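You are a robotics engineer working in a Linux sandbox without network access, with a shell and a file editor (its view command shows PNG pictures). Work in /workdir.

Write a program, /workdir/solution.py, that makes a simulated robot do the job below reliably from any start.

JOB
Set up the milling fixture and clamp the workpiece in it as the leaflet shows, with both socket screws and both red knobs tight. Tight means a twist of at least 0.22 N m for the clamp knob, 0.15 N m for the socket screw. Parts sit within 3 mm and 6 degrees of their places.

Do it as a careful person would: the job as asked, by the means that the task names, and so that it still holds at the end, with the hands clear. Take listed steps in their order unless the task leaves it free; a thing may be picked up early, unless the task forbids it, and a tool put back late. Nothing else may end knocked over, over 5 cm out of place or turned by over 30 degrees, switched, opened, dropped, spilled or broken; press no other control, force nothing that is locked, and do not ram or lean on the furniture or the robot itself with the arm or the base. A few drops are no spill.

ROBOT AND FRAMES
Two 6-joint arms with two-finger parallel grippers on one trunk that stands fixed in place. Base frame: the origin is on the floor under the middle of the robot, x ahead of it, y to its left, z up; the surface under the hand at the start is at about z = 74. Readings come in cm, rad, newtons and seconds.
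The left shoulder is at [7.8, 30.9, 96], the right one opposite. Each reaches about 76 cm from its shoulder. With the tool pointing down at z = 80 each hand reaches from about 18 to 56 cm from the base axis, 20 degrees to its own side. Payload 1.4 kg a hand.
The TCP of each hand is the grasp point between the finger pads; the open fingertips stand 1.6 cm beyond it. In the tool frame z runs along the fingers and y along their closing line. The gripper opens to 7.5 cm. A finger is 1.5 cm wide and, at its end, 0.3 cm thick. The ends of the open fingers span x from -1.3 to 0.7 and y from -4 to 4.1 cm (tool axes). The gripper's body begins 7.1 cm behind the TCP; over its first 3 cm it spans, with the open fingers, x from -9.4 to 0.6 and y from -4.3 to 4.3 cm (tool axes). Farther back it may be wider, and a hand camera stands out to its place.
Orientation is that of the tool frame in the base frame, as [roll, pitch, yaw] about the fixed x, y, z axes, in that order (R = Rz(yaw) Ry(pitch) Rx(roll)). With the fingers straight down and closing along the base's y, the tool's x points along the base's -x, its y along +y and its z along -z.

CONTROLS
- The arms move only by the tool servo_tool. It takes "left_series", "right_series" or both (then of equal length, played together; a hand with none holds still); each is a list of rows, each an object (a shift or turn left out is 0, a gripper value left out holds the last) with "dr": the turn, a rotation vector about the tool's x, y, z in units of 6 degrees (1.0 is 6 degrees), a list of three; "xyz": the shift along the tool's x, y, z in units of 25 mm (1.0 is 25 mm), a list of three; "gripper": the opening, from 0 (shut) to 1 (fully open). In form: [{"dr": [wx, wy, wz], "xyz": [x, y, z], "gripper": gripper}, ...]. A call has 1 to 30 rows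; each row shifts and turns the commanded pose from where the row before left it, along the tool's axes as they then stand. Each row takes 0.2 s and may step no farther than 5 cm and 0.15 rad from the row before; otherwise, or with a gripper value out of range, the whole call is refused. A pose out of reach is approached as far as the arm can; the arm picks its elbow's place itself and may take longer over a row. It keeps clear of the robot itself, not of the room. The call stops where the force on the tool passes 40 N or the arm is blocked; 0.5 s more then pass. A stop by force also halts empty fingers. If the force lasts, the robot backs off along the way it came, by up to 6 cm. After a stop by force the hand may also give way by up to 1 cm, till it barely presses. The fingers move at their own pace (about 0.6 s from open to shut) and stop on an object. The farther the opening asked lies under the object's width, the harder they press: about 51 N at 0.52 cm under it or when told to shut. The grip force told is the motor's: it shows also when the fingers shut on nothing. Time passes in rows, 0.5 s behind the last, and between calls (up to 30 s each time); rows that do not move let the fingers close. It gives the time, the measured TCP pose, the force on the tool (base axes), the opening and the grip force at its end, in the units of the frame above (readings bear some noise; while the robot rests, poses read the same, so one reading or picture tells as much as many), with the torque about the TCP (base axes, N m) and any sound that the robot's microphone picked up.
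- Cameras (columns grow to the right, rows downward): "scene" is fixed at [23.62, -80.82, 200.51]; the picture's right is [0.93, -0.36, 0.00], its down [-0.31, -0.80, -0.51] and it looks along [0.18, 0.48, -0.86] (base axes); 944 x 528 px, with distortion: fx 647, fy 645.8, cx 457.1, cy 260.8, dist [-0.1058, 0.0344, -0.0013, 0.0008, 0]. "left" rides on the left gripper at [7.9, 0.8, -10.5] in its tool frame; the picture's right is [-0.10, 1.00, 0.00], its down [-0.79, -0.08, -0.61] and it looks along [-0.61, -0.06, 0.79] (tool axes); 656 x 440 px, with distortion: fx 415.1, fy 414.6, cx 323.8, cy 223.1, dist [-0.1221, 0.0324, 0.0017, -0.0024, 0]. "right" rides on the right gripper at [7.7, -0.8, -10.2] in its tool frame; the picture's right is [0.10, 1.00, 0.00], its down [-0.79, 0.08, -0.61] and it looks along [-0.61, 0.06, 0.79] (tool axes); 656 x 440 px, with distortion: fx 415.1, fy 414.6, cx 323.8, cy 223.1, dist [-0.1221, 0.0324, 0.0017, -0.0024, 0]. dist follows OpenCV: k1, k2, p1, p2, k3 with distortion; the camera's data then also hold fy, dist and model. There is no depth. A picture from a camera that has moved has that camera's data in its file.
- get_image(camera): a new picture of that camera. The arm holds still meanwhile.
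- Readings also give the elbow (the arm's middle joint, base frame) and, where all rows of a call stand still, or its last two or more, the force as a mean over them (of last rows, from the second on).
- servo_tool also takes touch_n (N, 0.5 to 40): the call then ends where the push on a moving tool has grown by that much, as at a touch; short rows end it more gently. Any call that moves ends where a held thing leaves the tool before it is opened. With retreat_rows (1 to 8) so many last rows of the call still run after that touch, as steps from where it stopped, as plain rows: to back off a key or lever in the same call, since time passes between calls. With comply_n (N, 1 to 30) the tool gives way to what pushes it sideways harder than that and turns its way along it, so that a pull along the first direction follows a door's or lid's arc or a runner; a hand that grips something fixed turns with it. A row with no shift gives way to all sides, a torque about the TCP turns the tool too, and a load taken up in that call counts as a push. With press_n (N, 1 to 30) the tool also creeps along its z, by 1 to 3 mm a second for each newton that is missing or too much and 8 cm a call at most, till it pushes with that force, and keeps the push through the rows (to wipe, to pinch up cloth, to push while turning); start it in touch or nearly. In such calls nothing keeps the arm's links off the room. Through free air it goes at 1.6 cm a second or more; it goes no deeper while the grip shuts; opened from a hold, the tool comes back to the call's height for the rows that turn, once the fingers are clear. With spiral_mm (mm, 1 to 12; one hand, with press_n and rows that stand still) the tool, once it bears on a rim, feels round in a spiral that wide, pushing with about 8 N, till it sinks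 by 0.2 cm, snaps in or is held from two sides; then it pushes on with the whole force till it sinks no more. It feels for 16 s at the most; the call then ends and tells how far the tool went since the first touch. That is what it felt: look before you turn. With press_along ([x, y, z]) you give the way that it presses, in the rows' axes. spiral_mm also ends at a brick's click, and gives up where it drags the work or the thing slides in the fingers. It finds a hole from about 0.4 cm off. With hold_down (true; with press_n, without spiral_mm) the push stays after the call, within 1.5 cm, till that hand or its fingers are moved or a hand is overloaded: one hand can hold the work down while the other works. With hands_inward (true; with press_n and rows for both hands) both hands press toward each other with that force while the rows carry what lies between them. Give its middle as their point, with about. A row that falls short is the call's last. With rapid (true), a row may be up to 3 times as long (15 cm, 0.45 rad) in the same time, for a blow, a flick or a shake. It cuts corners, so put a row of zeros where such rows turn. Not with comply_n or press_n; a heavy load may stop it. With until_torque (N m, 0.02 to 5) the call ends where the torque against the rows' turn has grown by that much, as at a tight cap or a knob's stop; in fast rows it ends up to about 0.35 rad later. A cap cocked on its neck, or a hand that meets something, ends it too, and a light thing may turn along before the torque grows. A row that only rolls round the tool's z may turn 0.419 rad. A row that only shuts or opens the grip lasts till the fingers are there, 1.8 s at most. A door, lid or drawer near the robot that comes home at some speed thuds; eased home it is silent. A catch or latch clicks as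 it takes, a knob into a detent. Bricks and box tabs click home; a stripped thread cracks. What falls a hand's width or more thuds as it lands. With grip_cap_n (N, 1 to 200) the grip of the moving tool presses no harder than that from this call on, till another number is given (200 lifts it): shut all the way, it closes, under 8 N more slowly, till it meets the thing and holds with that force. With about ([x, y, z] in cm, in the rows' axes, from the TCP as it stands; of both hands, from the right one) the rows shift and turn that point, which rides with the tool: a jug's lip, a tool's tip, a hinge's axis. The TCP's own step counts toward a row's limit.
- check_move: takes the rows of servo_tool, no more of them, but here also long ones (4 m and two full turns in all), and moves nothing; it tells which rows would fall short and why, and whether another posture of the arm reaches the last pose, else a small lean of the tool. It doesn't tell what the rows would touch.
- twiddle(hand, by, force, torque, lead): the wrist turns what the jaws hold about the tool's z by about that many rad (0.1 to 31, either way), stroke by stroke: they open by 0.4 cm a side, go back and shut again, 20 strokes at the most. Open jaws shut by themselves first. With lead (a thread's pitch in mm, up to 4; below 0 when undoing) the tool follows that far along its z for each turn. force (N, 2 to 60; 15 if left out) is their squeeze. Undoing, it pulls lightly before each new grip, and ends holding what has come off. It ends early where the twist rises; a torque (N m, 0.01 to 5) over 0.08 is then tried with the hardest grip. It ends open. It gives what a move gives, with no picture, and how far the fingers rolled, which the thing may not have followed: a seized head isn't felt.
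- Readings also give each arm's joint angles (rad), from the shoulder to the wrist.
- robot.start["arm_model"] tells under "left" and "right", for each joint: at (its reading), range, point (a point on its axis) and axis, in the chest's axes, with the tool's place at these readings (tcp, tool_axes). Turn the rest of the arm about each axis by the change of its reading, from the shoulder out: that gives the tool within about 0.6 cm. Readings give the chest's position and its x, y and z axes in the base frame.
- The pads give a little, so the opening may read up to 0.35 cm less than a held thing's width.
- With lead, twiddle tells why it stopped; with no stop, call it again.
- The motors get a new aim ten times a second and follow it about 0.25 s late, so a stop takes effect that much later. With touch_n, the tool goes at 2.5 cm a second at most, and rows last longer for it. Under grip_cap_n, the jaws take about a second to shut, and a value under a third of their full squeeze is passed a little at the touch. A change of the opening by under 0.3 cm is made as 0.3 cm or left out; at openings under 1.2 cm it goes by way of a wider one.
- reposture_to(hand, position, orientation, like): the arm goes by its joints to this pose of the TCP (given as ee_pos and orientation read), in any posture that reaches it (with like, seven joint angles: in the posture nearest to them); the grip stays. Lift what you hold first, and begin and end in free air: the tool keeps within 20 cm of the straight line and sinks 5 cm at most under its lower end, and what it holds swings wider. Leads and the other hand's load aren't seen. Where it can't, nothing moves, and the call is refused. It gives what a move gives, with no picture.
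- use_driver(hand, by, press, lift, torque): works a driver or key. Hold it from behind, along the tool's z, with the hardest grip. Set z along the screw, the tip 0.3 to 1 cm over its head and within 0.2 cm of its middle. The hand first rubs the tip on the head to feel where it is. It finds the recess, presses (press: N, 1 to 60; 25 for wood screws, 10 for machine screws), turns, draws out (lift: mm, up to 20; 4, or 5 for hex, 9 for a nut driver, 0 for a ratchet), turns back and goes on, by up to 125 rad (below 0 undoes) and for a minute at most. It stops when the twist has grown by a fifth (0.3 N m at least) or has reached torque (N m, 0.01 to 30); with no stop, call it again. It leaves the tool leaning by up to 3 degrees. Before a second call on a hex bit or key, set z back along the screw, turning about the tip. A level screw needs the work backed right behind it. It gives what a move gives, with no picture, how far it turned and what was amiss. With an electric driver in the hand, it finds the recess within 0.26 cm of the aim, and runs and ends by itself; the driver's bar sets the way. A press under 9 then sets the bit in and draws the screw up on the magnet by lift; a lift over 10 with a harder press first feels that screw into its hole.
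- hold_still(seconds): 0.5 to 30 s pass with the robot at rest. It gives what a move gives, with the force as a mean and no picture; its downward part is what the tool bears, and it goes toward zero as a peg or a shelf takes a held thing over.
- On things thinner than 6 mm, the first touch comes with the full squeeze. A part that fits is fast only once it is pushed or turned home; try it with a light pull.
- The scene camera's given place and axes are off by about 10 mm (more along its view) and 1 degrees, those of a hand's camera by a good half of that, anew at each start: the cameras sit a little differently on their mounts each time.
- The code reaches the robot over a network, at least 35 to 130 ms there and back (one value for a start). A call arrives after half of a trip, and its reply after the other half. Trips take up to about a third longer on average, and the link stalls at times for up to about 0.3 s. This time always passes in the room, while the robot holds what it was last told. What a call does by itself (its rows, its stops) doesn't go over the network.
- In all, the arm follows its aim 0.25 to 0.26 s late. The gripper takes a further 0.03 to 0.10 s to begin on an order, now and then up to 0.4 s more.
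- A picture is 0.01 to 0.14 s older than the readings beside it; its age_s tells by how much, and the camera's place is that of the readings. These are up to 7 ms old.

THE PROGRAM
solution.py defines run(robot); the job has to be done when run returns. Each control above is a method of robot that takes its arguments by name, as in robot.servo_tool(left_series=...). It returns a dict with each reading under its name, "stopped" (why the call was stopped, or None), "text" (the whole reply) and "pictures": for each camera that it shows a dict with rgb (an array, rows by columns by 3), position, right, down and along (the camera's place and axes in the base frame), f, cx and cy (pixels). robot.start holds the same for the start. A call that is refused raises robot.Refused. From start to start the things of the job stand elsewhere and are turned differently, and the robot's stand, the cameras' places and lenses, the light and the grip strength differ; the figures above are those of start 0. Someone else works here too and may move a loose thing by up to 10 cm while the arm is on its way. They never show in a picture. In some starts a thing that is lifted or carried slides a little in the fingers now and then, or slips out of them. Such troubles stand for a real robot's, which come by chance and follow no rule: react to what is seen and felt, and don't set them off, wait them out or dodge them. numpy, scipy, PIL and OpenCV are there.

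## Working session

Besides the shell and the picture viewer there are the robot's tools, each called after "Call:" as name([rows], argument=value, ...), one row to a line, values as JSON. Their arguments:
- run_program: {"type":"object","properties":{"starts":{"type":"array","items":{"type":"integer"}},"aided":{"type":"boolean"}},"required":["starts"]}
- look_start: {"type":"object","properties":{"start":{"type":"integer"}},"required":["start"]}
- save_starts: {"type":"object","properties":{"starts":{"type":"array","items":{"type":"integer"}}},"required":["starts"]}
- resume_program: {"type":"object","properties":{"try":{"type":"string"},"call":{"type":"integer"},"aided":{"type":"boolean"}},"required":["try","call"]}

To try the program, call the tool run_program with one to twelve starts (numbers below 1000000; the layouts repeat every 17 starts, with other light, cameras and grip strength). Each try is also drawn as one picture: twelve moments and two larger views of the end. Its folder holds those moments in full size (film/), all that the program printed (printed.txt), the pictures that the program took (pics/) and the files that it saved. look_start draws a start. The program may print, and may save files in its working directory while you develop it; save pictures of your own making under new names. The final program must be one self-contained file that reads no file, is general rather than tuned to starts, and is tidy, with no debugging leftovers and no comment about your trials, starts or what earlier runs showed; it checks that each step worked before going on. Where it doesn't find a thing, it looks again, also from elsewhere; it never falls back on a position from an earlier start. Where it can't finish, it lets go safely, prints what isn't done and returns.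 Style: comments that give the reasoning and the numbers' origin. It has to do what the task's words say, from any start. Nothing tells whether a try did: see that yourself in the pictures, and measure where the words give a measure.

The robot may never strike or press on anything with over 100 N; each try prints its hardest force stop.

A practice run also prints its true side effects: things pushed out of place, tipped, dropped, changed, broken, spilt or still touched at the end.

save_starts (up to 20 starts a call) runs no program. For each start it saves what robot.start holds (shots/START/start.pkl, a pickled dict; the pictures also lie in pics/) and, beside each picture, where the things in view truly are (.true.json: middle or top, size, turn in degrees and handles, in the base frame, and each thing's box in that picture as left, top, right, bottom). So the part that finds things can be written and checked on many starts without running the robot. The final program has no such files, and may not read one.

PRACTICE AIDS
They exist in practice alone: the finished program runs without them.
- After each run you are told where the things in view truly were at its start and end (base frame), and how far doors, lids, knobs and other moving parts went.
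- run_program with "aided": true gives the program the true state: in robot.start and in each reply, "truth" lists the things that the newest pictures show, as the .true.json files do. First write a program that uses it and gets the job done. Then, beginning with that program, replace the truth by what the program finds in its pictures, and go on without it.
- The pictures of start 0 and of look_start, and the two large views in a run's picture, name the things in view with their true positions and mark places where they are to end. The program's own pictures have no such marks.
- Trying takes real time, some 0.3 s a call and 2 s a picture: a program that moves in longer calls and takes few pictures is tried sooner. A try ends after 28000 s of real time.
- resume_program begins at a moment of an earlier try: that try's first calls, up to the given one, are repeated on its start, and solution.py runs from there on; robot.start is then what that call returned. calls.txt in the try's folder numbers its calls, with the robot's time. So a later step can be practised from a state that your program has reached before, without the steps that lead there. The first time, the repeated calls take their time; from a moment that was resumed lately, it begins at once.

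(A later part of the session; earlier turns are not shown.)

View /workdir/v/a.png

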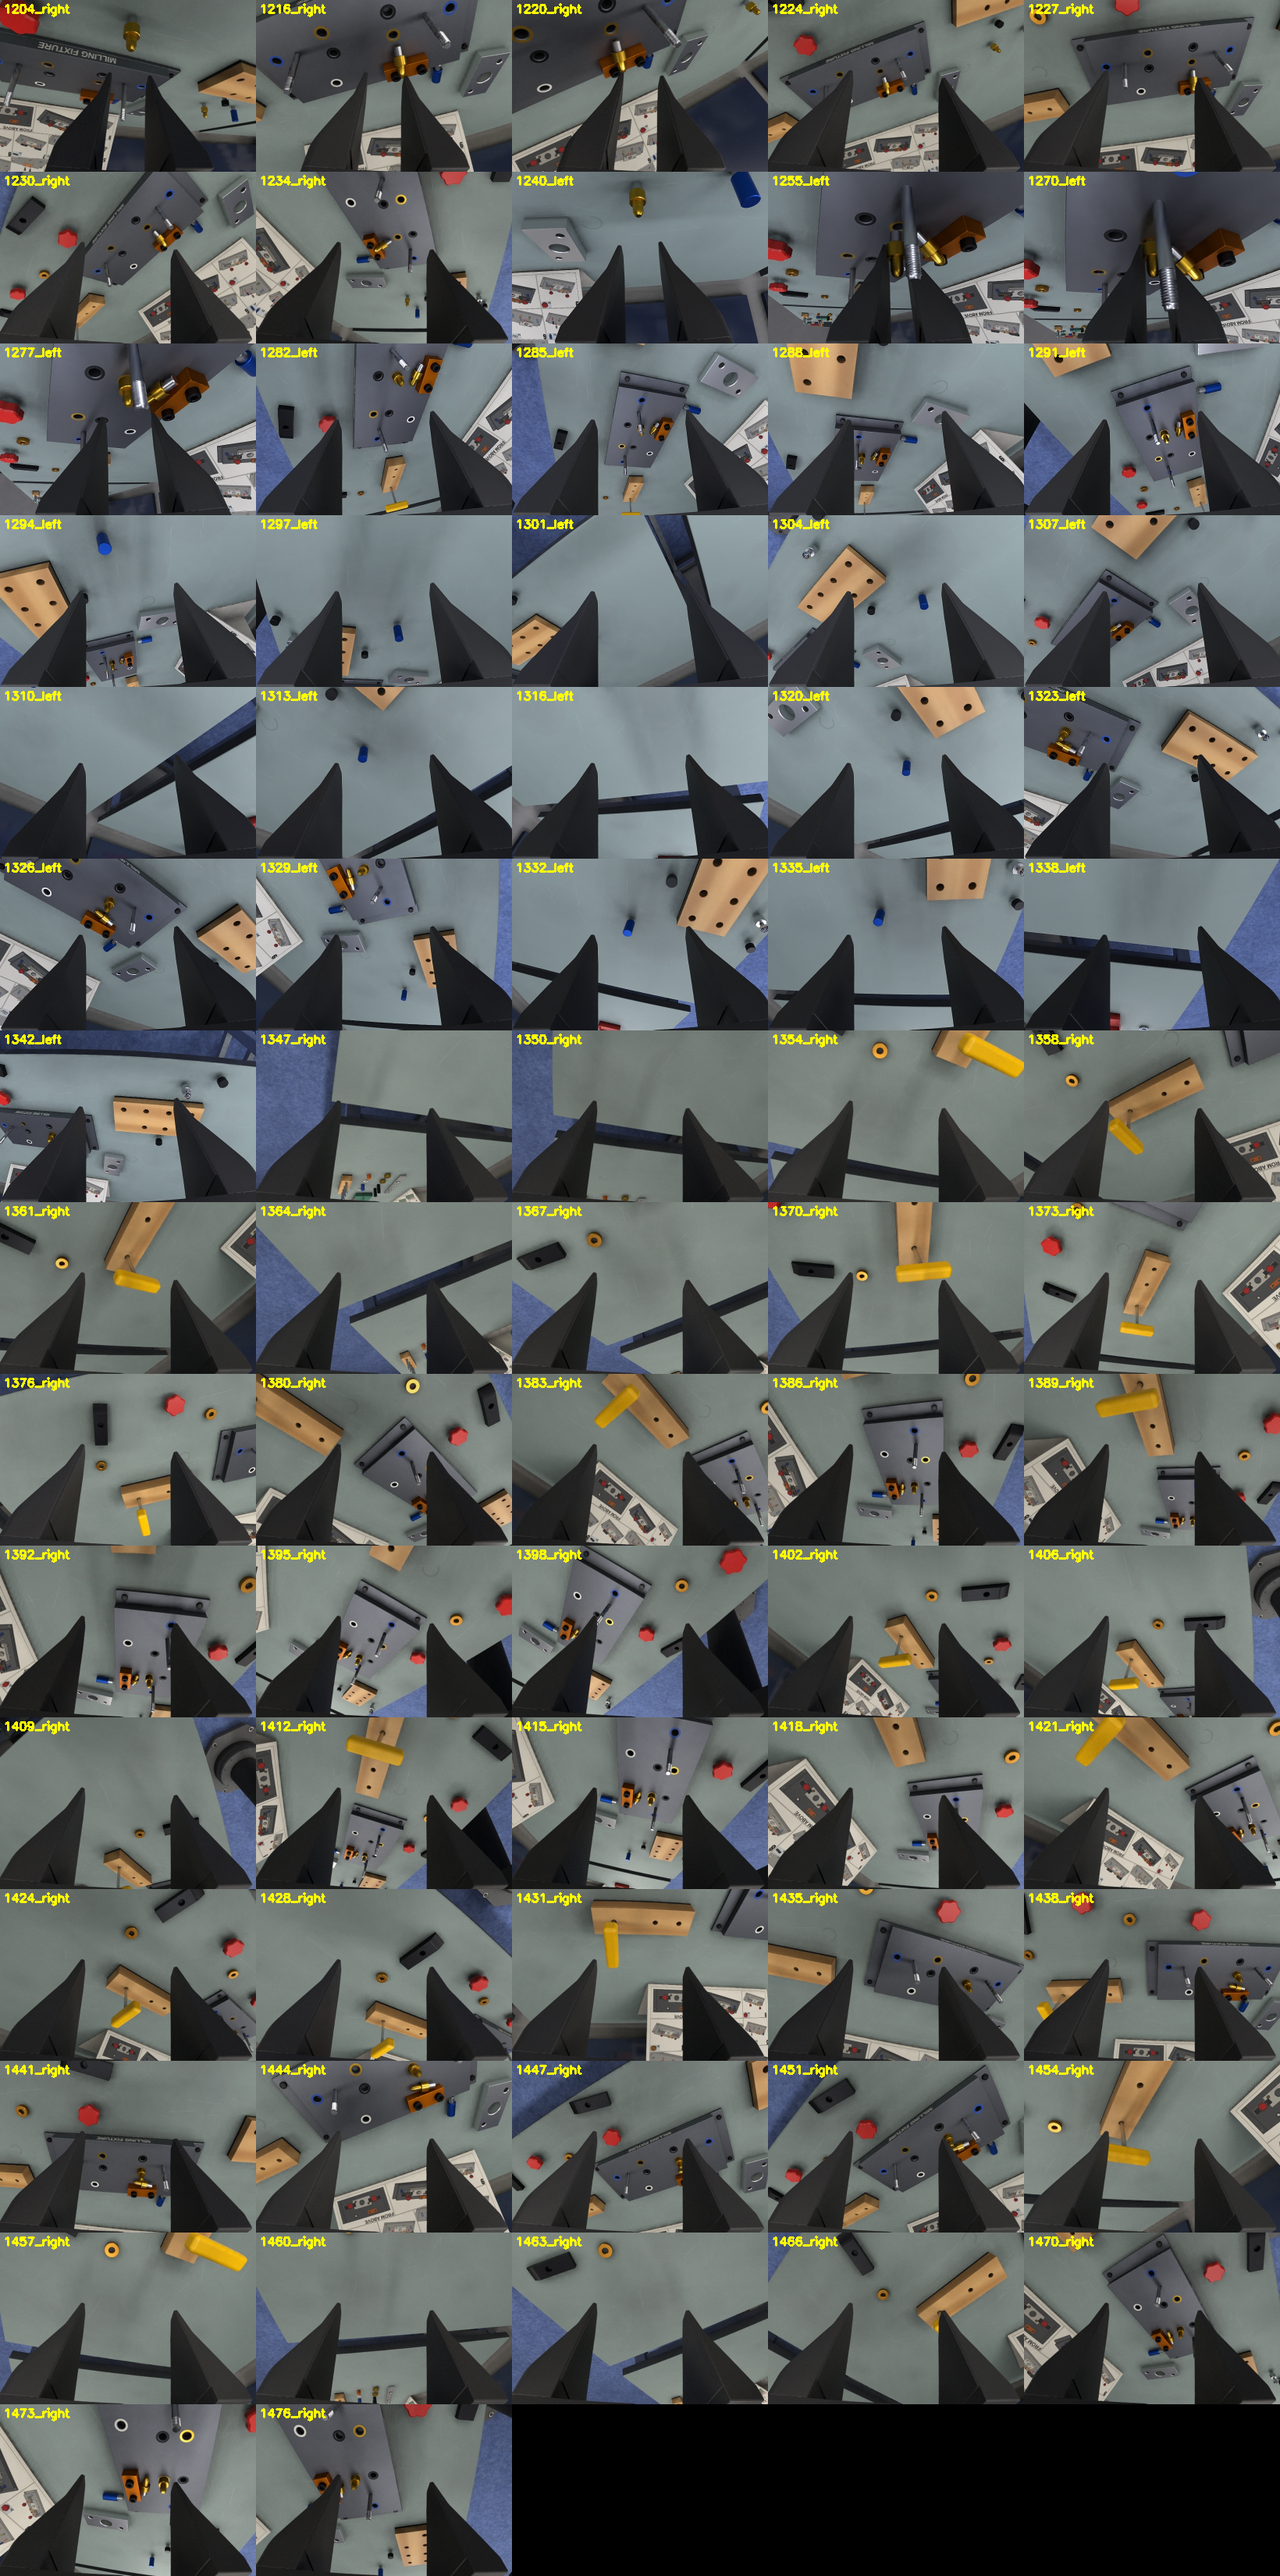

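```bash
cd /workdir && sed -n 1140,1185p runs/050_start125/calls.txt | cut -c1-220; cat dev/src/60_find*
```

```text
1140 1974.6 s servo_tool
1141 1976.6 s servo_tool
1142 1977.6 s servo_tool
1143 1979.7 s servo_tool
1144 1982.4 s servo_tool
1145 1984.4 s servo_tool
1146 1985.3 s reposture_to
1147 1986.3 s servo_tool
1148 1989.7 s servo_tool
1149 1991.2 s hold_still
1150 1991.4 s get_image
1151 1994.2 s servo_tool
1152 1995.7 s hold_still
1153 1995.9 s get_image
1154 1997.5 s servo_tool
1155 2000.5 s servo_tool
1156 2002.0 s hold_still
1157 2002.1 s get_image
1158 2004.6 s servo_tool
1159 2006.1 s hold_still
1160 2006.3 s get_image
1161 2009.3 s servo_tool
1162 2010.9 s hold_still
1163 2011.0 s get_image
1164 2015.7 s servo_tool
1165 2016.5 s reposture_to
1166 2018.0 s hold_still
1167 2018.2 s get_image
1168 2023.0 s servo_tool
1169 2028.6 s servo_tool
1170 2033.9 s servo_tool
1171 2036.2 s servo_tool
1172 2037.7 s hold_still
1173 2037.8 s get_image
1174 2039.8 s servo_tool
1175 2041.0 s servo_tool
1176 2042.7 s servo_tool
1177 2045.8 s servo_tool
1178 2047.0 s servo_tool
1179 2048.2 s servo_tool
1180 2049.5 s servo_tool
1181 2051.5 s servo_tool
1182 2052.6 s servo_tool
1183 2054.8 s servo_tool
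1184 2055.7 s reposture_to
1185 2060.3 s servo_tool
# --------------------------------------------------------------------------- finding things on the table

TABLE_MIDDLE, TABLE_HALF = np.array([8., 0]), np.array([27.5, 65])      # the part of it that the arms reach
EXPECTED = {PLUG_BLOCK: 1, KEY_BLOCK: 1, KEY: 1, KNOB: 2, POST: 2, BLOCK: 1, PIN: 2, WASHER: 2,
            STRAP: 2, BUTTON: 2, SCREW: 2, WORKPIECE: 1, BALL: 1}


def table_colour(views):
    """The commonest colour where the table must be, beside the plate."""
    spots = corners(np.arange(-15, 20, 1.), np.r_[-60:-18, 18:60], [TABLE])
    return np.median(np.vstack([sample(view.image, view.project(spots[view.shows(spots)])) for view in views]), axis=0)


def find_leaflet(views):
    """The leaflet's foot is a straight line with bare table before it and none behind."""
    frame = pose([32, 0, TABLE])
    patches = [Patch(view, frame, (24, 55), .5) for view in views]
    seen = sum(patch.open for patch in patches)
    bare = sum(patch.open & coloured(patch.image, patch.view.arm.table, "table") for patch in patches)
    table = np.where(seen > 0, np.where(bare > .3 * seen, 1, -1), 0).astype(np.float32)
    behind, before = corners((.5, 2, 4, 6), np.arange(-20, 21), [0]), corners((-.7, -1.5, -3), np.arange(-20, 21), [0])
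    beside = corners((0, 1, 2, 3), (-24, -23, -22, 22, 23, 24), [0])
    T = pose(corners(np.arange(16, 44, .5), np.arange(-24, 25, 1.5), [TABLE])[:, None], turn(2, rad(np.arange(-40, 41, 2))))
    pixel = lambda X: (X - frame[:3, 3])[..., :2] * [2, -2] + (patches[0].size - 1) / 2
    value = lambda X: sum(sample(table, pixel(T[..., :3, :] @ [*point, 1])) for point in X)
    score = value(before) + value(beside) - value(behind)
    return Thing(LEAFLET, T[np.unravel_index(score.argmax(), score.shape)])


def unexplained(view, colour, known):
    """The pixels of a colour, and those that no known thing accounts for.

    A dropped part may lie on one of the large things, and shows there unless it has their colour.
    """
    mask = coloured(view.image, view.arm.table, colour) & view.open
    bases = [thing for thing in known if thing.shape in (PLATE, WORKPIECE, PLUG_BLOCK, KEY_BLOCK) and colour not in ("steel", "wood")]
    for base in bases:
        if colour == "black" and (under := (view.covered([base]) > 0) & view.open).any():
            light = view.image.mean(2)
            mask &= (view.covered([base], 4) == 0) | (light < .5 * np.median(light[under]))
    rings = [Thing(RING, pose(level(hole))) for hole in HOLES]
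    clear = view.covered([thing for thing in known if thing not in bases] + rings, 4) == 0
    mask = cv2.morphologyEx((mask & clear).view(np.uint8), cv2.MORPH_OPEN, np.ones((3, 3), np.uint8))
    return cv2.dilate(mask, np.ones((5, 5), np.uint8)), clear


def candidates(views, colour, known, middle, half, heights):
    """Places where most views show the colour and no known thing accounts for it; largest first."""
    loose = [unexplained(view, colour, known) for view in views]
    found = []
    for z in heights:
        votes = voters = 0
        for view, (mask, clear) in zip(views, loose):
            patch = Patch(view, pose(level(middle, z)), half, .25)
            patch.fine = 1
            weight = patch.open * patch.redrawn(clear) / norm(view.camera[:3, 3] - patch.on_level(
                np.dstack(np.meshgrid(*map(np.arange, patch.size))), z)) ** 2
            votes, voters = votes + weight * patch.redrawn(mask), voters + weight
        _, _, stats, middles = cv2.connectedComponentsWithStats((votes > .6 * voters + 1e-4).view(np.uint8))
        found += [(area / 16, patch.place(*at)) for area, at in zip(stats[1:, 4], middles[1:]) if area > 5]
    kept = []
    for area, place in sorted(found, key=lambda x: -x[0]):
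        if all(norm((place - other)[:2]) > 1 + .4 * np.sqrt(size) for size, other in kept):
            kept.append((area, place))
    return kept


def best_views(views, place, radius, known, count=3):
    """The nearest views that show all round a place."""
    X = place + np.vstack([radius * circle(8), radius / 2 * circle(4), [[0, 0, 0], EZ]])
    rated = []
    for view in views:
        eye = view.camera[:3, 3]
        shown = view.shows(X)
        if shown.mean() > .4 and unit(eye - place)[2] > .4:
            for thing in known:
                shown &= ~thing.hides(eye, X) | (thing.distance(X) < 0)
            rated.append((shown.mean() ** 4 / norm(eye - place), view))
    rated.sort(key=lambda x: -x[0])
    return [view for rating, view in rated[:count] if rating > .3 * rated[0][0]]


def support(place, known):
    """The heights at which something over a place may rest."""
    heights = {TABLE}
    for thing in known:
        for piece in thing.shape.pieces:
            if not piece.turned and thing.T[2, 2] > .99 and thing.shape is not LEAFLET:
                top = thing.T[2, 3] + piece.points[:, 2].max()
                if piece.distance(apply(inv(thing.T), [np.r_[place[:2], top - .1]]))[0] < .9:
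                    heights.add(round(top, 1))
    return sorted(heights)


def identify(views, shapes, place, area, known):
    """The best fit of each shape, on each support, that could be what is seen at a place; the best one first."""
    fits = []
    for shape in shapes:
        own = best_views(views, place, shape.radius * .8, known)
        if own and .025 < area / shape.radius ** 2 < 8:
            for z in [TABLE + .5] if shape is KEY else support(place, known) if shape.radius < 6 else [TABLE]:
                poses = [shape.resting(R, level(place[:2], z)) for R in shape.attitudes()]
                fits.append(best_match(own, shape, poses, .6 + .5 * shape.radius, known))
    return sorted(fits, key=lambda fit: -fit[0])


def overlap(a, b):
    """Whether two things would take up much the same room."""
    return (b.distance(.7 * apply(a.T, a.shape.skin) + .3 * a.middle) < .1).mean() > .45


def survey(views, known, middle, half, ghosts=()):
    """The things that are still missing, as far as the views show them in a part of the table.

    The large and the bright are taken first, and explain their pixels. `ghosts` are earlier
    finds that a close look didn't bear out; the same one isn't believed a third time.
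    """
    missing = {shape: count - sum(thing.shape is shape for thing in known) for shape, count in EXPECTED.items()}
    known, found = list(known), []
    for colour in ("wood", "red", "blue", "yellow", "black", "steel"):
        shapes = [shape for shape in EXPECTED if shape.colour == colour and missing[shape] > 0]
        heights = (TABLE + .6, TABLE + 1.9, TABLE + 3) + (2.4,) * (SCREW in shapes) + (TABLE + 9.6,) * (KEY in shapes)
        for area, place in candidates(views, colour, known, middle, half, heights) if shapes else ():
            if all(thing.distance(place[None])[0] > .2 for _, thing in found):
                fits = identify(views, [shape for shape in shapes if (shape is KEY) == (place[2] > 5)], place, area, known)
                fits = [(score, thing) for score, thing in fits if score > (.33 if colour == "steel" else .4)
                        and not any(overlap(thing, other) for other in known)
                        and sum(ghost.shape is thing.shape and overlap(thing, ghost) for ghost in ghosts) < 2]
                if fits:
                    found.append(fits[0])
                    known.append(fits[0][1])
    found.sort(key=lambda fit: -fit[0])
    LOG('survey', ' '.join(f'{t.shape.name[-5:]}:{x:.2f}' + (str(t.middle[:2].round(1)) if len(found) < 5 or x < .45 else '') for x, t in found))
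    return [thing for shape, count in missing.items() for thing in [thing for _, thing in found if thing.shape is shape][:count]]
```

```bash
cd /workdir && cat dev/src/75_cell*
```

```text
# --------------------------------------------------------------------------- the two arms at the table

FOLDED = -.1        # with the upper arm leaning farther back, the robot may find its own body in the way


class Cell:
    """The arms and what is known of their surroundings; moves them and takes pictures."""

    def __init__(self, robot):
        self.robot = robot
        self.random = np.random.default_rng(0)
        self.arms = [Arm(robot, side) for side in ("right", "left")]
        self.calibration = Calibration(self.arms)
        self.lens = {arm.side: View(arm, robot.start["pictures"][arm.side]) for arm in self.arms}
        self.plate = Thing(PLATE, pose())
        self.studs = [Thing(STUD, pose(level(place))) for place in STUDS]
        self.things = [self.plate, *self.studs]
        self.ghosts, self.slid_from, self.surveyed = [], [], False
        self.working = None                 # the arm that is out over the table

    def other(self, arm):
        return self.arms[arm is self.arms[0]]

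    def obstacles(self, arm, without=()):
        things = self.things if self.surveyed else [Thing(UNSEEN, arm.stand)]
        return [Thing(TRUNK, arm.stand)] + [thing for thing in things if thing not in without and thing is not arm.held]

    def body(self, arm):
        """An arm as an obstacle for the other one."""
        middles = np.linspace(*apply(arm.stand, arm.chain.joints(arm.q))[1:3], 4)
        pieces = [block("black", *zip(p - 5, p + 5)) for p in middles]
        return [Thing(Shape("arm", pieces), pose()), Thing(HAND, arm.tool())]

    def room(self, arm, q):
        """Clearance of the arm, with what it holds, at joint angles q (n x 6)."""
        balls = hand_balls(arm.opening)
        if arm.held:
            balls = np.vstack([balls, np.pad(apply(arm.grasp, arm.held.shape.skin), ((0, 0), (0, 1)))])
        return clearance(*arm_balls(arm, q, balls), self.obstacles(arm) + self.body(self.other(arm)))

    def way(self, arm, goal):
        """Joint angles that lead to the goal: straight over the things or, failing that, by some detour."""
        room_at = functools.partial(self.room, arm)
        for margin in (2.7, 1.5):       # on its way, a stretched arm sags by up to 2 cm
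            if (way := route(arm, arm.goal, goal, room_at, margin)) is not None:
                return way
        for _ in range(40):
            via = arm.chain.raised((arm.goal + goal) / 2 + self.random.normal(0, .35, 6), 8.)
            if arm.slack(via) > .1 and via[1] > FOLDED and room_at(via[None])[0] > 2:
                legs = [route(arm, *ends, room_at, 1.5) for ends in ((arm.goal, via), (via, goal))]
                if all(leg is not None for leg in legs):
                    return np.vstack(legs)
        raise NoWay("there is no free way for the arm")

    def travel(self, arm, goal):
        for _ in range(3):
            way = self.way(arm, goal)
            fading = np.exp(-norm(goal - arm.goal))     # what was learnt holds only near where it was
            arm.trim, arm.shift = arm.trim * fading, arm.shift * fading
            stopped = arm.follow(way)
            arm.resync()
            if not stopped:
                return
            LOG('TROUBLE travel stopped')
            arm.follow(arm.chain.raised(arm.goal, np.array([2., 4])))
            arm.resync()
        raise NoWay("the arm is stopped on its way")

    def rise(self, arm, height):
        arm.goal = arm.q
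        path = arm.line(shifted(arm.tool(), height * EZ), .6)
        if arm.slack(path).min() < .02:
            path = arm.chain.raised(arm.goal, np.linspace(0, height, 5)[1:])
        arm.follow(path)
        arm.resync()

    def spread(self, arm, opening):
        """Set the empty fingers to an opening; the hand first rises till they brush nothing in doing so."""
        balls = hand_balls(max(opening, arm.opening), min(opening, arm.opening))
        for _ in range(4):
            if clearance(*arm_balls(arm, arm.q[None], balls), self.obstacles(arm))[0] > 1:
                break
            self.rise(arm, 2)
        arm.grip(opening)

    def park(self, arm):
        """Put the hand beside the robot, where it is in nobody's way."""
        heading = 1.15 * arm.out
        place = arm.chain.base + 27 * np.array([np.cos(heading), np.sin(heading), 0]) + 4 * EZ
        self.travel(arm, arm.chain.angles(pose(place, attitude(heading, 0))))

    def go(self, arm, goal):
        """Travel, after the other arm has made room."""
        if self.working is not arm:
            if self.working:
                self.park(self.working)
            self.working = arm
        self.travel(arm, goal)

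    def approach(self, arm, T):
        """Travel to just over a pose, since quick moves overshoot by a centimetre, and come down slowly."""
        self.go(arm, arm.chain.raised(arm.angles(T), 1.8))
        arm.slide(T)

    def viewpoints(self, arm, targets, distances, tilts, count=1500):
        """Random safe joint angles from which the camera faces one of the targets."""
        between = lambda low, high: self.random.uniform(low, high, count)
        target = targets[self.random.integers(len(targets), size=count)]
        outward = target - apply(arm.stand, [arm.chain.base])
        R = attitude(np.arctan2(outward[:, 1], outward[:, 0]) + between(-.9, .9), between(*tilts), between(-1.3, 1.3))
        # The fingers cover the picture's lower half, so the target is put into the upper one.
        sight = unit(np.c_[between(-.25, .25), between(-.35, -.05), np.ones(count)]) * between(*distances)[:, None]
        sight = apply(arm.eye, sight)
        q = arm.angles(pose(target - (R @ sight[..., None])[..., 0], R))
        q = q[(arm.slack(q) > .1) & (q[:, 1] > FOLDED)]
        things = self.obstacles(arm)
        return q[clearance(*arm_balls(arm, q, hand_balls(arm.opening)), things, TABLE + 5) > 2] if len(q) else q

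    def sees(self, arm, q, X):
        """Which points the camera would have in its picture, beside the fingers (n x m)."""
        lens = self.lens[arm.side]
        lens.opening = arm.opening
        return sample(lens.free(25), lens.pixels(apply(inv(arm.tool(q) @ arm.eye), X)), cv2.INTER_NEAREST) > 0

    def tour(self, arm, stops):
        """Take a picture at each of the joint angles, always going to the nearest next."""
        stops, views = list(stops), []
        while stops:
            with contextlib.suppress(NoWay):
                self.go(arm, stops.pop(int(np.argmin([abs(q - arm.goal).max() for q in stops]))))
                views.append(arm.look())
        return views

    def overview(self, arm, spots, times, distances):
        """Pictures that show each of the spots several times, as far as the arm can see them."""
        spots = spots[norm(spots - apply(arm.stand, [arm.chain.base])) < 84]
        if not len(spots):
            return []
        q = self.viewpoints(arm, spots, distances, (-.6, .3), 4000)
        sight = (arm.tool(q) @ arm.eye)[:, None, :3, 3] - spots
        shown = self.sees(arm, q, spots) & (norm(sight) < distances[1] + 10) & (unit(sight)[..., 2] > .6)
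        wanted, stops = np.full(len(spots), times), []
        while len(q) and (shown @ wanted).max() > min(5, len(spots) / 10):
            best = (shown @ wanted).argmax()
            stops.append(q[best])
            wanted = np.maximum(wanted - shown[best], 0)
            shown[abs(q - q[best]).max(1) < .25] = False
        return self.tour(arm, stops)

    def close_look(self, place, radius, elevation=1.4, distances=(14, 22)):
        """A picture of a place from nearby, from as nearly `elevation` rad over the horizon as can be."""
        X = place + np.vstack([radius * circle(8), [[0, 0, 0]]])
        options = []
        for arm in self.arms:
            q = self.viewpoints(arm, place[None], distances, (-.8, .7), 3000)
            q = q[self.sees(arm, q, X).all(1)] if len(q) else q
            if len(q):
                sight = (arm.tool(q) @ arm.eye)[:, :3, 3] - place
                cost = (3 * abs(np.arcsin(unit(sight)[:, 2]) - elevation) + .1 * norm(sight) + .3 * abs(q - arm.goal).max(1)
                        - .1 * self.sees(arm, q, level(HOLES[norm(level(HOLES) - place) < 12])).sum(1) + 2 * (arm is not self.working))
                for k in cost.argsort()[:12]:
                    hidden = np.any([thing.hides(place + sight[k], X) & (thing.distance(X) > .3) for thing in self.things], 0)
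                    options.append((cost[k] + 3 * hidden.mean(), arm, q[k]))
        for _, arm, q in sorted(options, key=lambda option: option[0]):
            if views := self.tour(arm, [q]):
                return views[0]
        if distances[1] < 40:
            return self.close_look(place, radius, elevation, np.add(distances, 8))
        raise Trouble("a place can't be looked at")

    def learn_from(self, view):
        """Add a picture to the calibration, if the plate is found in it by its holes."""
        camera = match_holes(view)
        if camera is not None:
            camera, information, good, share = fit_camera(view, camera, PLATE_EDGES, (6, 6, 5, 4, 3, 3, 2, 2, 2), 1.8)
            if good > 90 and share > .55:
                self.calibration.add(view, camera, information)
                return True
        return False

    def calibrate(self, arm, wanted=12):
        """Look at the plate from postures as different as can be."""
        edges = PLATE_EDGES[::4, :3]
        for _ in range(3):
            known = [arm.true(links) for links, _, _ in self.calibration.sights[arm.side]]
            missing = max(wanted - len(known), 8 - sum(q[1:4].sum() < 3.1 for q in known))
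            if missing <= 0:
                return
            q = self.viewpoints(arm, level(HOLES[2:6]), (20, 38), (-.2, .8), 5000)
            q = q[self.sees(arm, q, edges).mean(1) > .7]
            stops = []
            for _ in range(missing):
                stops.append(q[norm(q[:, None] - np.array(known + stops + [arm.goal])).min(1).argmax()])
            for view in self.tour(arm, stops):
                self.learn_from(view)
            self.calibration.solve()
        if len(self.calibration.sights[arm.side]) < wanted // 2:
            raise Trouble("the plate can't be seen well enough")

    def get_bearings(self):
        """Take the overview and calibrate both arms; gives the overview's pictures."""
        for arm in sorted(self.arms, key=lambda arm: -arm.out * arm.tool()[1, 3]):
            arm.grip(FULL_OPENING)
            self.park(arm)
        views = []
        for arm in self.arms:
            half = apply(arm.stand, corners(np.arange(22, 82, 3), arm.out * np.arange(-6, 72, 3), [74]))
            own = self.overview(arm, half, 2, (28, 46))
            self.calibration.tips[arm.side] = fingertip_pixels(own)
            if not sum(self.learn_from(view) for view in own) + len(views):
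                raise Trouble("the plate isn't found")
            self.calibration.solve()
            self.calibrate(arm)
            arm.table = table_colour(own)
            views += own
        return views

    def search(self, middle, radius):
        """Look round a place for the things that are missing."""
        steps = np.arange(-radius, radius + 1, 2.5)
        spots = level(middle[:2], TABLE) + corners(steps, steps, [0])
        spots = spots[(norm(spots[:, :2] - middle[:2]) < radius + 1) & (abs(spots[:, :2] - TABLE_MIDDLE) < TABLE_HALF).all(1)]
        away = [norm(spots - apply(arm.stand, [arm.chain.base])) - 10 * (arm is self.working) for arm in self.arms]
        views = []
        for arm, own in sorted(zip(self.arms, (away[0] <= away[1], away[0] > away[1])), key=lambda x: x[0] is not self.working):
            if own.any():
                self.spread(arm, FULL_OPENING)
                views += self.overview(arm, spots[own], 3, (20, 34))
        low, high = spots.min(0)[:2] - 2, spots.max(0)[:2] + 2
        self.things += survey(views, self.things, (low + high) / 2, (high - low) / 2, self.ghosts)
        KEEP('search', (self, views, (low + high) / 2, (high - low) / 2))
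```

```bash
cd /workdir && cat dev/src/30_view* dev/src/55_fit*
```

```text
# --------------------------------------------------------------------------- pictures

GAMMA = 2.2


def camera_pose(shot):
    axes = np.array([shot["right"], shot["down"], shot["along"]], float).T
    return pose(shot["position"], rot(rotvec(axes)))


class Picture:
    """A pinhole picture. It has `camera`, `focal`, `middle`, `size`, `image` and `open`."""

    def pixels(self, X):
        """Pixels of points in the camera's frame."""
        return X[..., :2] / np.maximum(X[..., 2:], .5) * self.focal + self.middle

    def project(self, X):
        return self.pixels(apply(inv(self.camera), X))

    def rays(self, pixels):
        """Directions in the camera's frame."""
        flat = (np.asarray(pixels, float) - self.middle) / self.focal
        return np.concatenate([flat, np.ones(flat.shape[:-1] + (1,))], -1)

    def on_level(self, pixels, z):
        """Where the pixels' rays meet the height z."""
        C = self.camera
        d = self.rays(pixels) @ C[:3, :3].T
        return C[:3, 3] + d * ((z - C[2, 3]) / np.minimum(d[..., 2:], -1e-3))

    def shows(self, X):
        return sample(self.open, self.project(X), cv2.INTER_NEAREST) > 0

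    def paint(self, clouds, grow=0):
        """A mask of the outlines of convex point clouds, given in the camera's frame."""
        mask = np.zeros(self.size[::-1], np.uint8)
        for X in clouds:
            if X[:, 2].max() > 1:
                hull = cv2.convexHull(np.round(self.pixels(X) * 8).astype(np.int32))
                cv2.fillConvexPoly(mask, hull, 1, shift=3)
                if grow:
                    cv2.polylines(mask, [hull], True, 1, 2 * grow + 1, shift=3)
        return mask

    def covered(self, things, grow=0):
        seen = inv(self.camera)
        return self.paint([apply(seen @ thing.T, piece.points) for thing in things for piece in thing.shape.pieces], grow)


class View(Picture):
    """A hand camera's picture, freed of distortion, with the arm's state at that time."""

    BORDER = np.array([36, 24])     # room for the corners, which the undistortion draws out

    def __init__(self, arm, shot):
        self.arm, self.links, self.opening = arm, arm.links(), arm.opening
        self.mend = pose(arm.shift)     # what the calibration misses here
        self.focal = np.array([shot["f"], shot["fy"]])
        self.middle = np.array([shot["cx"], shot["cy"]]) + self.BORDER
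        self.size = np.array(shot["rgb"].shape[1::-1]) + 2 * self.BORDER
        lens = lambda c: np.array([[shot["f"], 0, c[0]], [0, shot["fy"], c[1]], [0, 0, 1]])
        maps = cv2.initUndistortRectifyMap(lens(self.middle - self.BORDER), np.array(shot["dist"], float),
                                           None, lens(self.middle), tuple(self.size), cv2.CV_32FC1)
        rgb = np.ascontiguousarray(shot["rgb"], np.uint8)
        self.rgb = cv2.remap(rgb, *maps, cv2.INTER_CUBIC, borderMode=cv2.BORDER_REPLICATE)
        self.inside = cv2.remap(np.ones(rgb.shape[:2], np.uint8), *maps, cv2.INTER_NEAREST) > 0

    @property
    def tool(self):
        return self.mend @ self.arm.stand @ self.arm.chain.tool(self.arm.true(self.links))

    @property
    def camera(self):
        return self.tool @ self.arm.eye

    def free(self, grow):
        """The pixels that the hand itself doesn't cover."""
        return self.inside & (self.paint([apply(inv(self.arm.eye), X) for X in hand_outline(self.opening)], grow) == 0)

    def open(self):
        return self.free(4)

    def image(self):
        return cv2.GaussianBlur(self.rgb.astype(np.float32) ** GAMMA, (0, 0), .7) ** (1 / GAMMA)


class Patch(Picture):
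    """A view redrawn on the xy plane of a frame, `half` cm to each side, `step` cm a pixel."""

    def __init__(self, view, frame, half, step):
        self.view, self.frame, self.step = view, frame, step
        camera = view.camera
        eye = apply(inv(frame), [camera[:3, 3]])[0]
        self.camera = pose(camera[:3, 3], frame[:3, :3] * [1, -1, -1])
        self.size = 2 * np.ceil(np.broadcast_to(half, 2) / step).astype(int) + 1
        self.focal, self.middle = eye[2] / step, (self.size - 1) / 2 + eye[:2] * [1, -1] / step
        ends = np.array([[0, 0], [1, 0], [1, 1], [0, 1]], np.float32) * self.size
        seen = self.rays(ends) @ self.camera[:3, :3].T @ camera[:3, :3]
        square = (seen * np.r_[view.focal, 1] + seen[:, 2:] * np.r_[view.middle, 0])
        self.warp = np.linalg.lstsq(np.c_[ends, np.ones(4)], square, rcond=None)[0].T
        self.fine = int(np.clip(step * view.focal[0] / norm(eye) + .5, 1, 5))
        ahead = np.tensordot(self.warp[2, :2], np.meshgrid(*map(np.arange, self.size)), 1) + self.warp[2, 2] > 0
        self.open = (self.redrawn(view.open) > .9) & ahead

    def redrawn(self, image):
        """Drawn finer first and then averaged, so that nothing thin is lost."""
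        k = self.fine
        warp = self.warp @ [[1 / k, 0, .5 / k - .5], [0, 1 / k, .5 / k - .5], [0, 0, 1]]
        fine = cv2.warpPerspective(image.astype(np.float32, copy=False), warp, tuple(self.size * k),
                                   flags=cv2.INTER_LINEAR | cv2.WARP_INVERSE_MAP)
        return cv2.resize(fine, tuple(self.size), interpolation=cv2.INTER_AREA)

    def image(self):
        return self.redrawn(self.view.image)

    def place(self, column, row):
        return apply(self.frame, [level((np.array([column, row]) - (self.size - 1) / 2) * [1, -1] * self.step)])[0]


def sample(image, pixels, method=cv2.INTER_LINEAR):
    """The image's values at pixels (... x 2); 0 outside it."""
    flat = np.asarray(pixels, np.float32).reshape(-1, 2)
    wide = np.resize(flat, (len(flat) // 1024 + 1, 1024, 2))     # remap takes no longer rows
    values = cv2.remap(image.view(np.uint8) if image.dtype == bool else image, wide, None, method)
    return values.reshape(-1, *image.shape[2:])[:len(flat)].reshape(pixels.shape[:-1] + image.shape[2:])


def coloured(image, table, colour):
    """The pixels of a colour. Judged against the table's, which takes out light and cast.

    The bounds lie between the clusters that the things form in log(R/G) and log(B/G).
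    """
    shade = image / table + .03
    red, blue, light = np.log(shade[..., 0] / shade[..., 1]), np.log(shade[..., 2] / shade[..., 1]), shade.mean(-1)
    grey = (abs(red) < .3) & (abs(blue) < .3)
    return {"red": (red > .45) & (blue > -.35),
            "blue": (blue > .35) & (red < -.15),
            "yellow": (blue < -.62) & (red > .05),
            "wood": (blue > -.7) & (blue < -.17) & (red > .14) & (red < .6),
            "black": grey & (light < np.where(red + blue > .08, .7, .45)),
            "steel": grey & (red + blue > .07) & (light > .35),
            "table": (abs(red) < .04) & (abs(blue) < .05) & (light > .45)}[colour]


def find_edges(image, pixels, normals, contrast, reach):
    """Search along each normal for a clear step nearby; gives its offset (px) and its height.

    `contrast` weighs the channels of a step outward; where it is zero any step counts.
    """
    offsets = np.arange(-reach - 1, reach + 1.01, .5)
    along = normals[:, None, ::-1] * [1, -1]
    across = pixels[:, None] + offsets[:, None] * normals[:, None]
    profile = sum(sample(image, across + k * along) ** GAMMA for k in (-1, 0, 1)) / 3
    # Only in linear light does a blurred edge stay in its place; the scale is kept as in the picture.
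    profile /= GAMMA * (profile.mean(1, keepdims=True) + 500) ** (1 - 1 / GAMMA)
    slope = profile[:, 2:] - profile[:, :-2]
    step = np.where(contrast.any(1)[:, None], (slope * contrast[:, None]).sum(2), norm(slope))
    a, b, c = step[:, :-2], step[:, 1:-1], step[:, 2:]
    peaks = np.where((b >= a) & (b >= c) & (b > 0), b, 0)
    row, best = np.arange(len(step)), (peaks / (peaks + 25) * np.exp(-(offsets[2:-2] / reach) ** 2)).argmax(1)
    a, b, c = a[row, best], b[row, best], c[row, best]
    return offsets[best + 2] + .5 * np.clip(.5 * (a - c) / np.minimum(a - 2 * b + c, -1e-6), -1, 1), peaks[row, best]


def edge_rows(view, camera, X, normals, pivot):
    """How far points move along their picture normals (px) for a nudge about the pivot."""
    Y = apply(inv(camera), X)
    flat = normals * view.focal / Y[:, 2:]
    g = np.c_[flat, -(flat * Y[:, :2]).sum(1) / Y[:, 2]] @ camera[:3, :3].T
    return np.c_[g, np.cross(X - pivot, g)]


# --------------------------------------------------------------------------- fitting a shape to pictures

def shown_edges(picture, thing, others=()):
    """The thing's edges that a picture should show: points, pixels, normals and lengths (px)."""
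    camera = picture.camera
    edges = thing.shape.outline(apply(inv(thing.T), [camera[:3, 3]])[0])
    X, seen = apply(thing.T, edges[:, :3]), inv(camera) @ thing.T
    at = picture.pixels(apply(seen, edges[:, :3]))
    step = picture.pixels(apply(seen, edges[:, :3] + edges[:, 3:6])) - at
    shown = sample(picture.open, at, cv2.INTER_NEAREST) > 0
    for other in others:
        shown &= ~other.hides(camera[:3, 3], X)
    return X[shown], at[shown], unit(step[shown])[:, ::-1] * [-1, 1], norm(step[shown])


def in_front(picture, thing, others):
    """Those of the other things that may hide some of a thing."""
    sight = np.linspace(thing.middle, picture.camera[:3, 3], 25)
    return [other for other in others if other is not thing and other.distance(sight).min() < thing.shape.radius + .5]


def hidden(picture, z, things):
    """The pixels at which one of the things stands before the height z."""
    mask = picture.covered(things) > 0
    X = picture.on_level(np.argwhere(mask)[:, ::-1], z)
    mask[mask] = np.any([thing.hides(picture.camera[:3, 3], X) for thing in things], 0)
    return mask


def edge_field(image, table):
    """Two layers: the edges' doubled direction, at full length where they are clear."""
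    dx, dy = (cv2.Sobel(image, cv2.CV_32F, *order, scale=1 / 8) for order in ((1, 0), (0, 1)))
    xx, yy, xy = (dx * dx).sum(2), (dy * dy).sum(2), (dx * dy).sum(2)
    return (np.dstack([xx - yy, 2 * xy]) / (xx + yy + (.045 * table.mean()) ** 2)[..., None]).astype(np.float32)


def doubled(normals):
    return np.stack([normals[..., 0] ** 2 - normals[..., 1] ** 2, 2 * normals[..., 0] * normals[..., 1]], -1)


def features(patch, colour):
    """Three layers: the edge field and the colour's mask."""
    table = patch.view.arm.table
    inner = cv2.erode(patch.open.view(np.uint8), np.ones((3, 3), np.uint8))
    # Shadows pass for black too, so that colour counts the more the darker it is.
    worth = np.clip(1.6 - 3.5 * (patch.image / table).mean(2), 0, 1) if colour == "black" else 1.
    layers = np.dstack([edge_field(cv2.GaussianBlur(patch.image, (0, 0), .7), table),
                        np.where(coloured(patch.image, table, colour), worth, -1)])
    return (layers * inner[..., None]).astype(np.float32)


def likeness(patch, layers, thing, reach, others, clear):
    """How well the picture fits the thing (1 at best), for each shift of up to `reach` pixels."""
    _, at, normals, length = shown_edges(patch, thing, others)
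    template = np.zeros_like(layers)
    column, row = np.round(at).astype(int).T
    np.add.at(template[..., :2], (row, column), doubled(normals) * length[:, None] * .5 / (length.sum() + 10))
    seen = inv(patch.camera) @ thing.T
    own = patch.paint([apply(seen, piece.points) for piece in thing.shape.pieces if piece.colour == thing.shape.colour])
    whole = patch.covered([thing])
    around = cv2.dilate(own, np.ones((7, 7), np.uint8)) > cv2.dilate(own, np.ones((3, 3), np.uint8))
    inside = own > patch.paint([apply(seen, [x, y, thing.shape.height] + r * circle(12)) for x, y, r in thing.shape.holes])
    for mask, sign in ((inside & clear, 1), (around & clear & (whole == 0), -1)):
        template[..., 2] += mask * (sign * .25 / (mask.sum() + 5))
    return cv2.matchTemplate(layers, np.ascontiguousarray(template[reach:-reach, reach:-reach]), cv2.TM_CCORR)


def best_match(views, shape, poses, reach, others=(), plane=np.eye(3), slop=.25):
    """Which of the poses, shifted by up to `reach` cm in a plane, fits the views best.

    The poses lie near one another. The views may disagree by `slop` cm. Gives the score and the thing.
    """
    step = shape.radius / 16
    things = [Thing(shape, T) for T in poses]
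    frame = pose(np.mean([thing.middle for thing in things], 0), plane)
    pixels, spread = int(reach / step) + 1, np.ones((2 * int(slop / step + .5) + 1,) * 2, np.uint8)
    scores = 0
    for view in views:
        steepness = max(unit(view.camera[:3, 3] - frame[:3, 3]) @ plane[:, 2], .5)
        patch = Patch(view, frame, reach + 1.3 * shape.radius / steepness, step)
        layers, hiding = features(patch, shape.colour), in_front(view, things[0], others)
        clear = ~hidden(patch, apply(poses[0], shape.points)[:, 2].max() - .4, hiding)
        maps = [likeness(patch, layers, thing, pixels, hiding, clear) for thing in things]
        scores = scores + np.array([.9 * cv2.dilate(m, spread) + .1 * cv2.GaussianBlur(m, (0, 0), 2) for m in maps])
    which, row, column = np.unravel_index(scores.argmax(), scores.shape)
    return scores.max() / len(views), Thing(shape, shifted(poses[which], plane @ [column - pixels, pixels - row, 0] * step))


def facing(view, place):
    """Axes whose z points from a place to the camera."""
    z = unit(view.camera[:3, 3] - place)
    x = unit(np.cross(z, view.camera[:3, 1]))
    return np.c_[x, np.cross(z, x), z]


def fit_edges(picture, thing, freedom, reaches, others=()):
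    """Move a thing until its edges lie on those in a picture.

    The columns of `freedom` (6 x n) are the nudges about its middle that it is likely to need.
    Gives the share of its edges that agree.
    """
    start, pivot, amounts = thing.T, thing.middle, np.zeros(freedom.shape[1])
    camera = picture.camera
    for reach in reaches:
        X, at, normals, length = shown_edges(picture, thing, others)
        if len(X) < 8:
            return 0
        offset, height = find_edges(picture.image, at, normals, np.zeros((len(X), 3)), reach)
        weight = np.minimum(length / 6, 1) * np.clip(height / 10 - .4, 0, 1) / (1 + (offset * 2 / reach) ** 2) ** 2 * 9 / reach ** 2
        J = edge_rows(picture, camera, X, normals, thing.middle) @ freedom
        amounts = amounts + np.linalg.solve(J.T * weight @ J + np.eye(len(amounts)), J.T @ (weight * offset) - amounts)
        nudge = freedom @ amounts
        thing.T = shifted(about(pivot, rot(nudge[3:])) @ start, nudge[:3])
    return length @ ((abs(offset) < .9) & (height > 7)) / length.sum()


def refine(view, thing, freedom, others=()):
    """Fit a thing that `best_match` has placed; gives the share of its edges that agree."""
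    coarse = max(thing.shape.radius / 8 * view.focal[0] / norm(view.camera[:3, 3] - thing.middle), 5)
    return fit_edges(view, thing, freedom, np.r_[np.geomspace(coarse, 2, 10).round(), 2, 2], in_front(view, thing, others))


def register(view, marks, others, near, plate=True):
    """Mend a close view's pose on the plate and on `marks`, things whose places are exact.

    Edges count the more the closer they are to the point `near`. Each view starts from the
    calibration alone, or errors along the line of sight would add up.
    """
    former, view.mend = view.mend, np.eye(4)
    camera = view.camera
    eye = camera[:3, 3]
    edges = [(PLATE_EDGES, None)] * plate
    for mark in marks:
        own = mark.shape.outline(apply(inv(mark.T), [eye])[0])
        edges.append((np.c_[apply(mark.T, own[:, :3]), unit(own[:, 3:6]) @ mark.T[:3, :3].T, 0 * own[:, :3]], mark))
    edges = np.vstack([own[~np.any([other.hides(eye, own[:, :3] + slack) for other in (*marks, *others)
                                    if other is not mark for slack in .12 * circle(4)], axis=0)] for own, mark in edges])
    edges = edges[view.shows(edges[:, :3]) & (edges[:, 2] > -.05)]
    # First the shift across the line of sight is searched for, as the calibration may be 8 mm off here.
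    X, steps = apply(inv(camera), edges[:, :3]), np.arange(-.9, .91, .045)
    normals = unit(view.project(edges[:, :3] + .01 * edges[:, 3:6]) - view.pixels(X))[:, ::-1] * [-1, 1]
    shifts = corners(steps, steps, [0]) @ (camera[:3, :3].T @ facing(view, near)).T
    field = cv2.GaussianBlur(edge_field(view.image, view.arm.table) * view.open[..., None], (0, 0), 1)
    weight = 1 / (1 + (norm(edges[:, :3] - near) / 8) ** 2)
    score = (sample(field, view.pixels(X - shifts[:, None])) * doubled(normals)).sum(2) @ weight
    shift = shifts[(score * (1 - .3 * norm(shifts) ** 2)).argmax()]
    camera, _, good, share = fit_camera(view, camera @ pose(shift), edges, (4, 4, 3, 3, 2, 2), .12)
    view.mend = camera @ inv(view.camera) if good > 25 and share > .3 else former
    view.arm.shift = near - apply(inv(view.mend), [near])[0]
    return good, share


def wrong_end(view, thing, others):
    """Whether a button or a post is fitted end for end. Bare steel shows poorly against the table, but well on the collar.

    The middle of the collar's face differs from its rim by over 0.9 in log colour where the shank is, else by under 0.6.
    """
    eye = apply(inv(thing.T), [view.camera[:3, 3]])[0]
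    z, ring, colours = 1.2 if eye[2] < 1.2 else thing.shape.height, circle(16), []
    for points in (.25 * ring, .64 * ring[ring @ eye >= 0]):
        X = apply(thing.T, points + z * EZ)
        shown = view.shows(X) & ~np.any([other.hides(view.camera[:3, 3], X) for other in others], 0)
        if shown.mean() < .5 or abs(unit(eye - z * EZ)[2]) < .3:
            return False
        colours.append(np.median(sample(view.image, view.project(X[shown])), 0) + .1 * view.arm.table)
    contrast = norm(np.log(colours[0] / colours[1]))
    return contrast < .4 if eye[2] < 1.2 else contrast > .75


ON_TABLE = np.diag([.6, .6, .15, .02, .02, .12])        # how far a resting thing's fit may yet move


def recognise(view, thing, reach, heights, others):
    """The best fits of a thing: about as it is thought to lie, and in each way that it can lie within `reach` cm.

    Gives (quality, thing) pairs, best first; the quality is the mean of the match and of the
    share of edges that agree.
    """
    shape, plane, fits = thing.shape, facing(view, thing.middle), []
    lifts = [z - apply(thing.T, shape.points)[:, 2].min() for z in heights]
    searches = [([shifted(thing.T, EZ * next((lift for lift in lifts if abs(lift) < .5), 0))], .5)]
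    searches += [([shape.resting(R, level(thing.middle[:2], z)) for R in shape.attitudes(rests=[rest])], reach)
                 for rest, z in itertools.product(shape.rests, heights)]
    for poses, reach in searches:
        score, seen = best_match([view], shape, poses, reach, others, plane, 0)
        # It was shifted across the line of sight; along that line it gets back to its height.
        sight = seen.middle - view.camera[:3, 3]
        seen.T = shifted(seen.T, sight * np.clip((poses[0][2, 3] - seen.T[2, 3]) / min(sight[2], -1), -.3, .3))
        if score > .2:
            turns = rad([-10, -5, 0, 5, 10] if shape.folds or abs(seen.T[2, 2]) < .9 else [0])
            score, seen = best_match([view], shape, [about(seen.middle, R) @ seen.T for R in turn(2, turns)], .3, others, plane, 0)
            score += refine(view, seen, ON_TABLE, others)
            sight, rise = seen.middle - view.camera[:3, 3], seen.T[2, 3] - poses[0][2, 3]
            seen.T = shifted(seen.T, sight * (np.clip(rise, -.25, .25) - rise) / min(sight[2], -5))
        # Most things stand. A screw seen from above looks much the same at any height, but nothing is inside another thing.
        buried = any((other.distance(apply(seen.T, shape.skin)) < -.4).mean() > .3 for other in others if fits)
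        stays = not fits and thing.middle[2] > 0
        if shape in (BUTTON, POST):
            flips = wrong_end(view, seen, in_front(view, seen, others))
        else:       # straight from above, a glaring face may pass for the other end
            flips = plane[2, 2] > .93 and seen.T[2, 2] * thing.T[2, 2] < -.9
        fits.append((score / 2 - .04 * (shape is not SCREW and seen.T[2, 2] < .9) - .3 * (buried or flips) + .06 * stays, seen))
    return sorted(fits, key=lambda fit: -fit[0])


def fit_in_hand(view, shape, grasp, others=()):
    """Where a part sits between the fingers; the pads leave it only their own plane to move in.

    Gives the share of its edges that agree, and its pose in the tool frame.
    """
    tool = view.tool
    whole, shown = (shown_edges(view, Thing(shape, tool @ grasp), things)[3].sum() for things in ((), others))
    if shown < max(.4 * whole, 115):        # a few edges fit anywhere; a screw seen end on has about 75 px
        return 0, grasp
    x, y, z = tool[:3, :3].T
    pivot = tool[:3, 3] + z
    across = np.cross(y, unit(pivot - view.camera[:3, 3]))
    field = cv2.GaussianBlur(edge_field(view.image, view.arm.table) * view.open[..., None], (0, 0), 1)
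    freedom = np.zeros((6, 5))
    freedom[:3, :3], freedom[3:, 3], freedom[3:, 4] = np.c_[.15 * x, .03 * y, .15 * z], .05 * y, .005 * z
    steps, fits = np.arange(-.8, .81, .04), []
    for angle in rad(np.arange(-30, 31, 5)):
        thing = Thing(shape, about(pivot, rot(y * angle)) @ tool @ grasp)
        X, _, normals, length = shown_edges(view, thing, others)
        found = (sample(field, view.project(X + steps[:, None, None] * across)) * doubled(normals)).sum(2)
        score = found @ length / (length.sum() + 10) * (1 - .4 * abs(steps))
        thing.T = shifted(thing.T, steps[score.argmax()] * across)
        fits.append((score.max() * (1 - .5 * abs(angle)), angle, thing))
    rated = []
    for _, angle, thing in sorted(fits, key=lambda fit: -fit[0] - (abs(fit[1]) < .01))[:4]:
        share = fit_edges(view, thing, freedom, (5, 4, 4, 3, 3, 2, 2, 2), others)
        change = gap(thing.T, tool @ grasp)
        # Parts seldom tip in the fingers.
        doubt = .15 * (norm(change[3:]) > .07) + .3 * norm(change[3:]) + .05 * norm(change[:3])
        rated.append((share - doubt, share, inv(tool) @ thing.T))
    return max(rated, key=lambda fit: fit[0])[1:]
```

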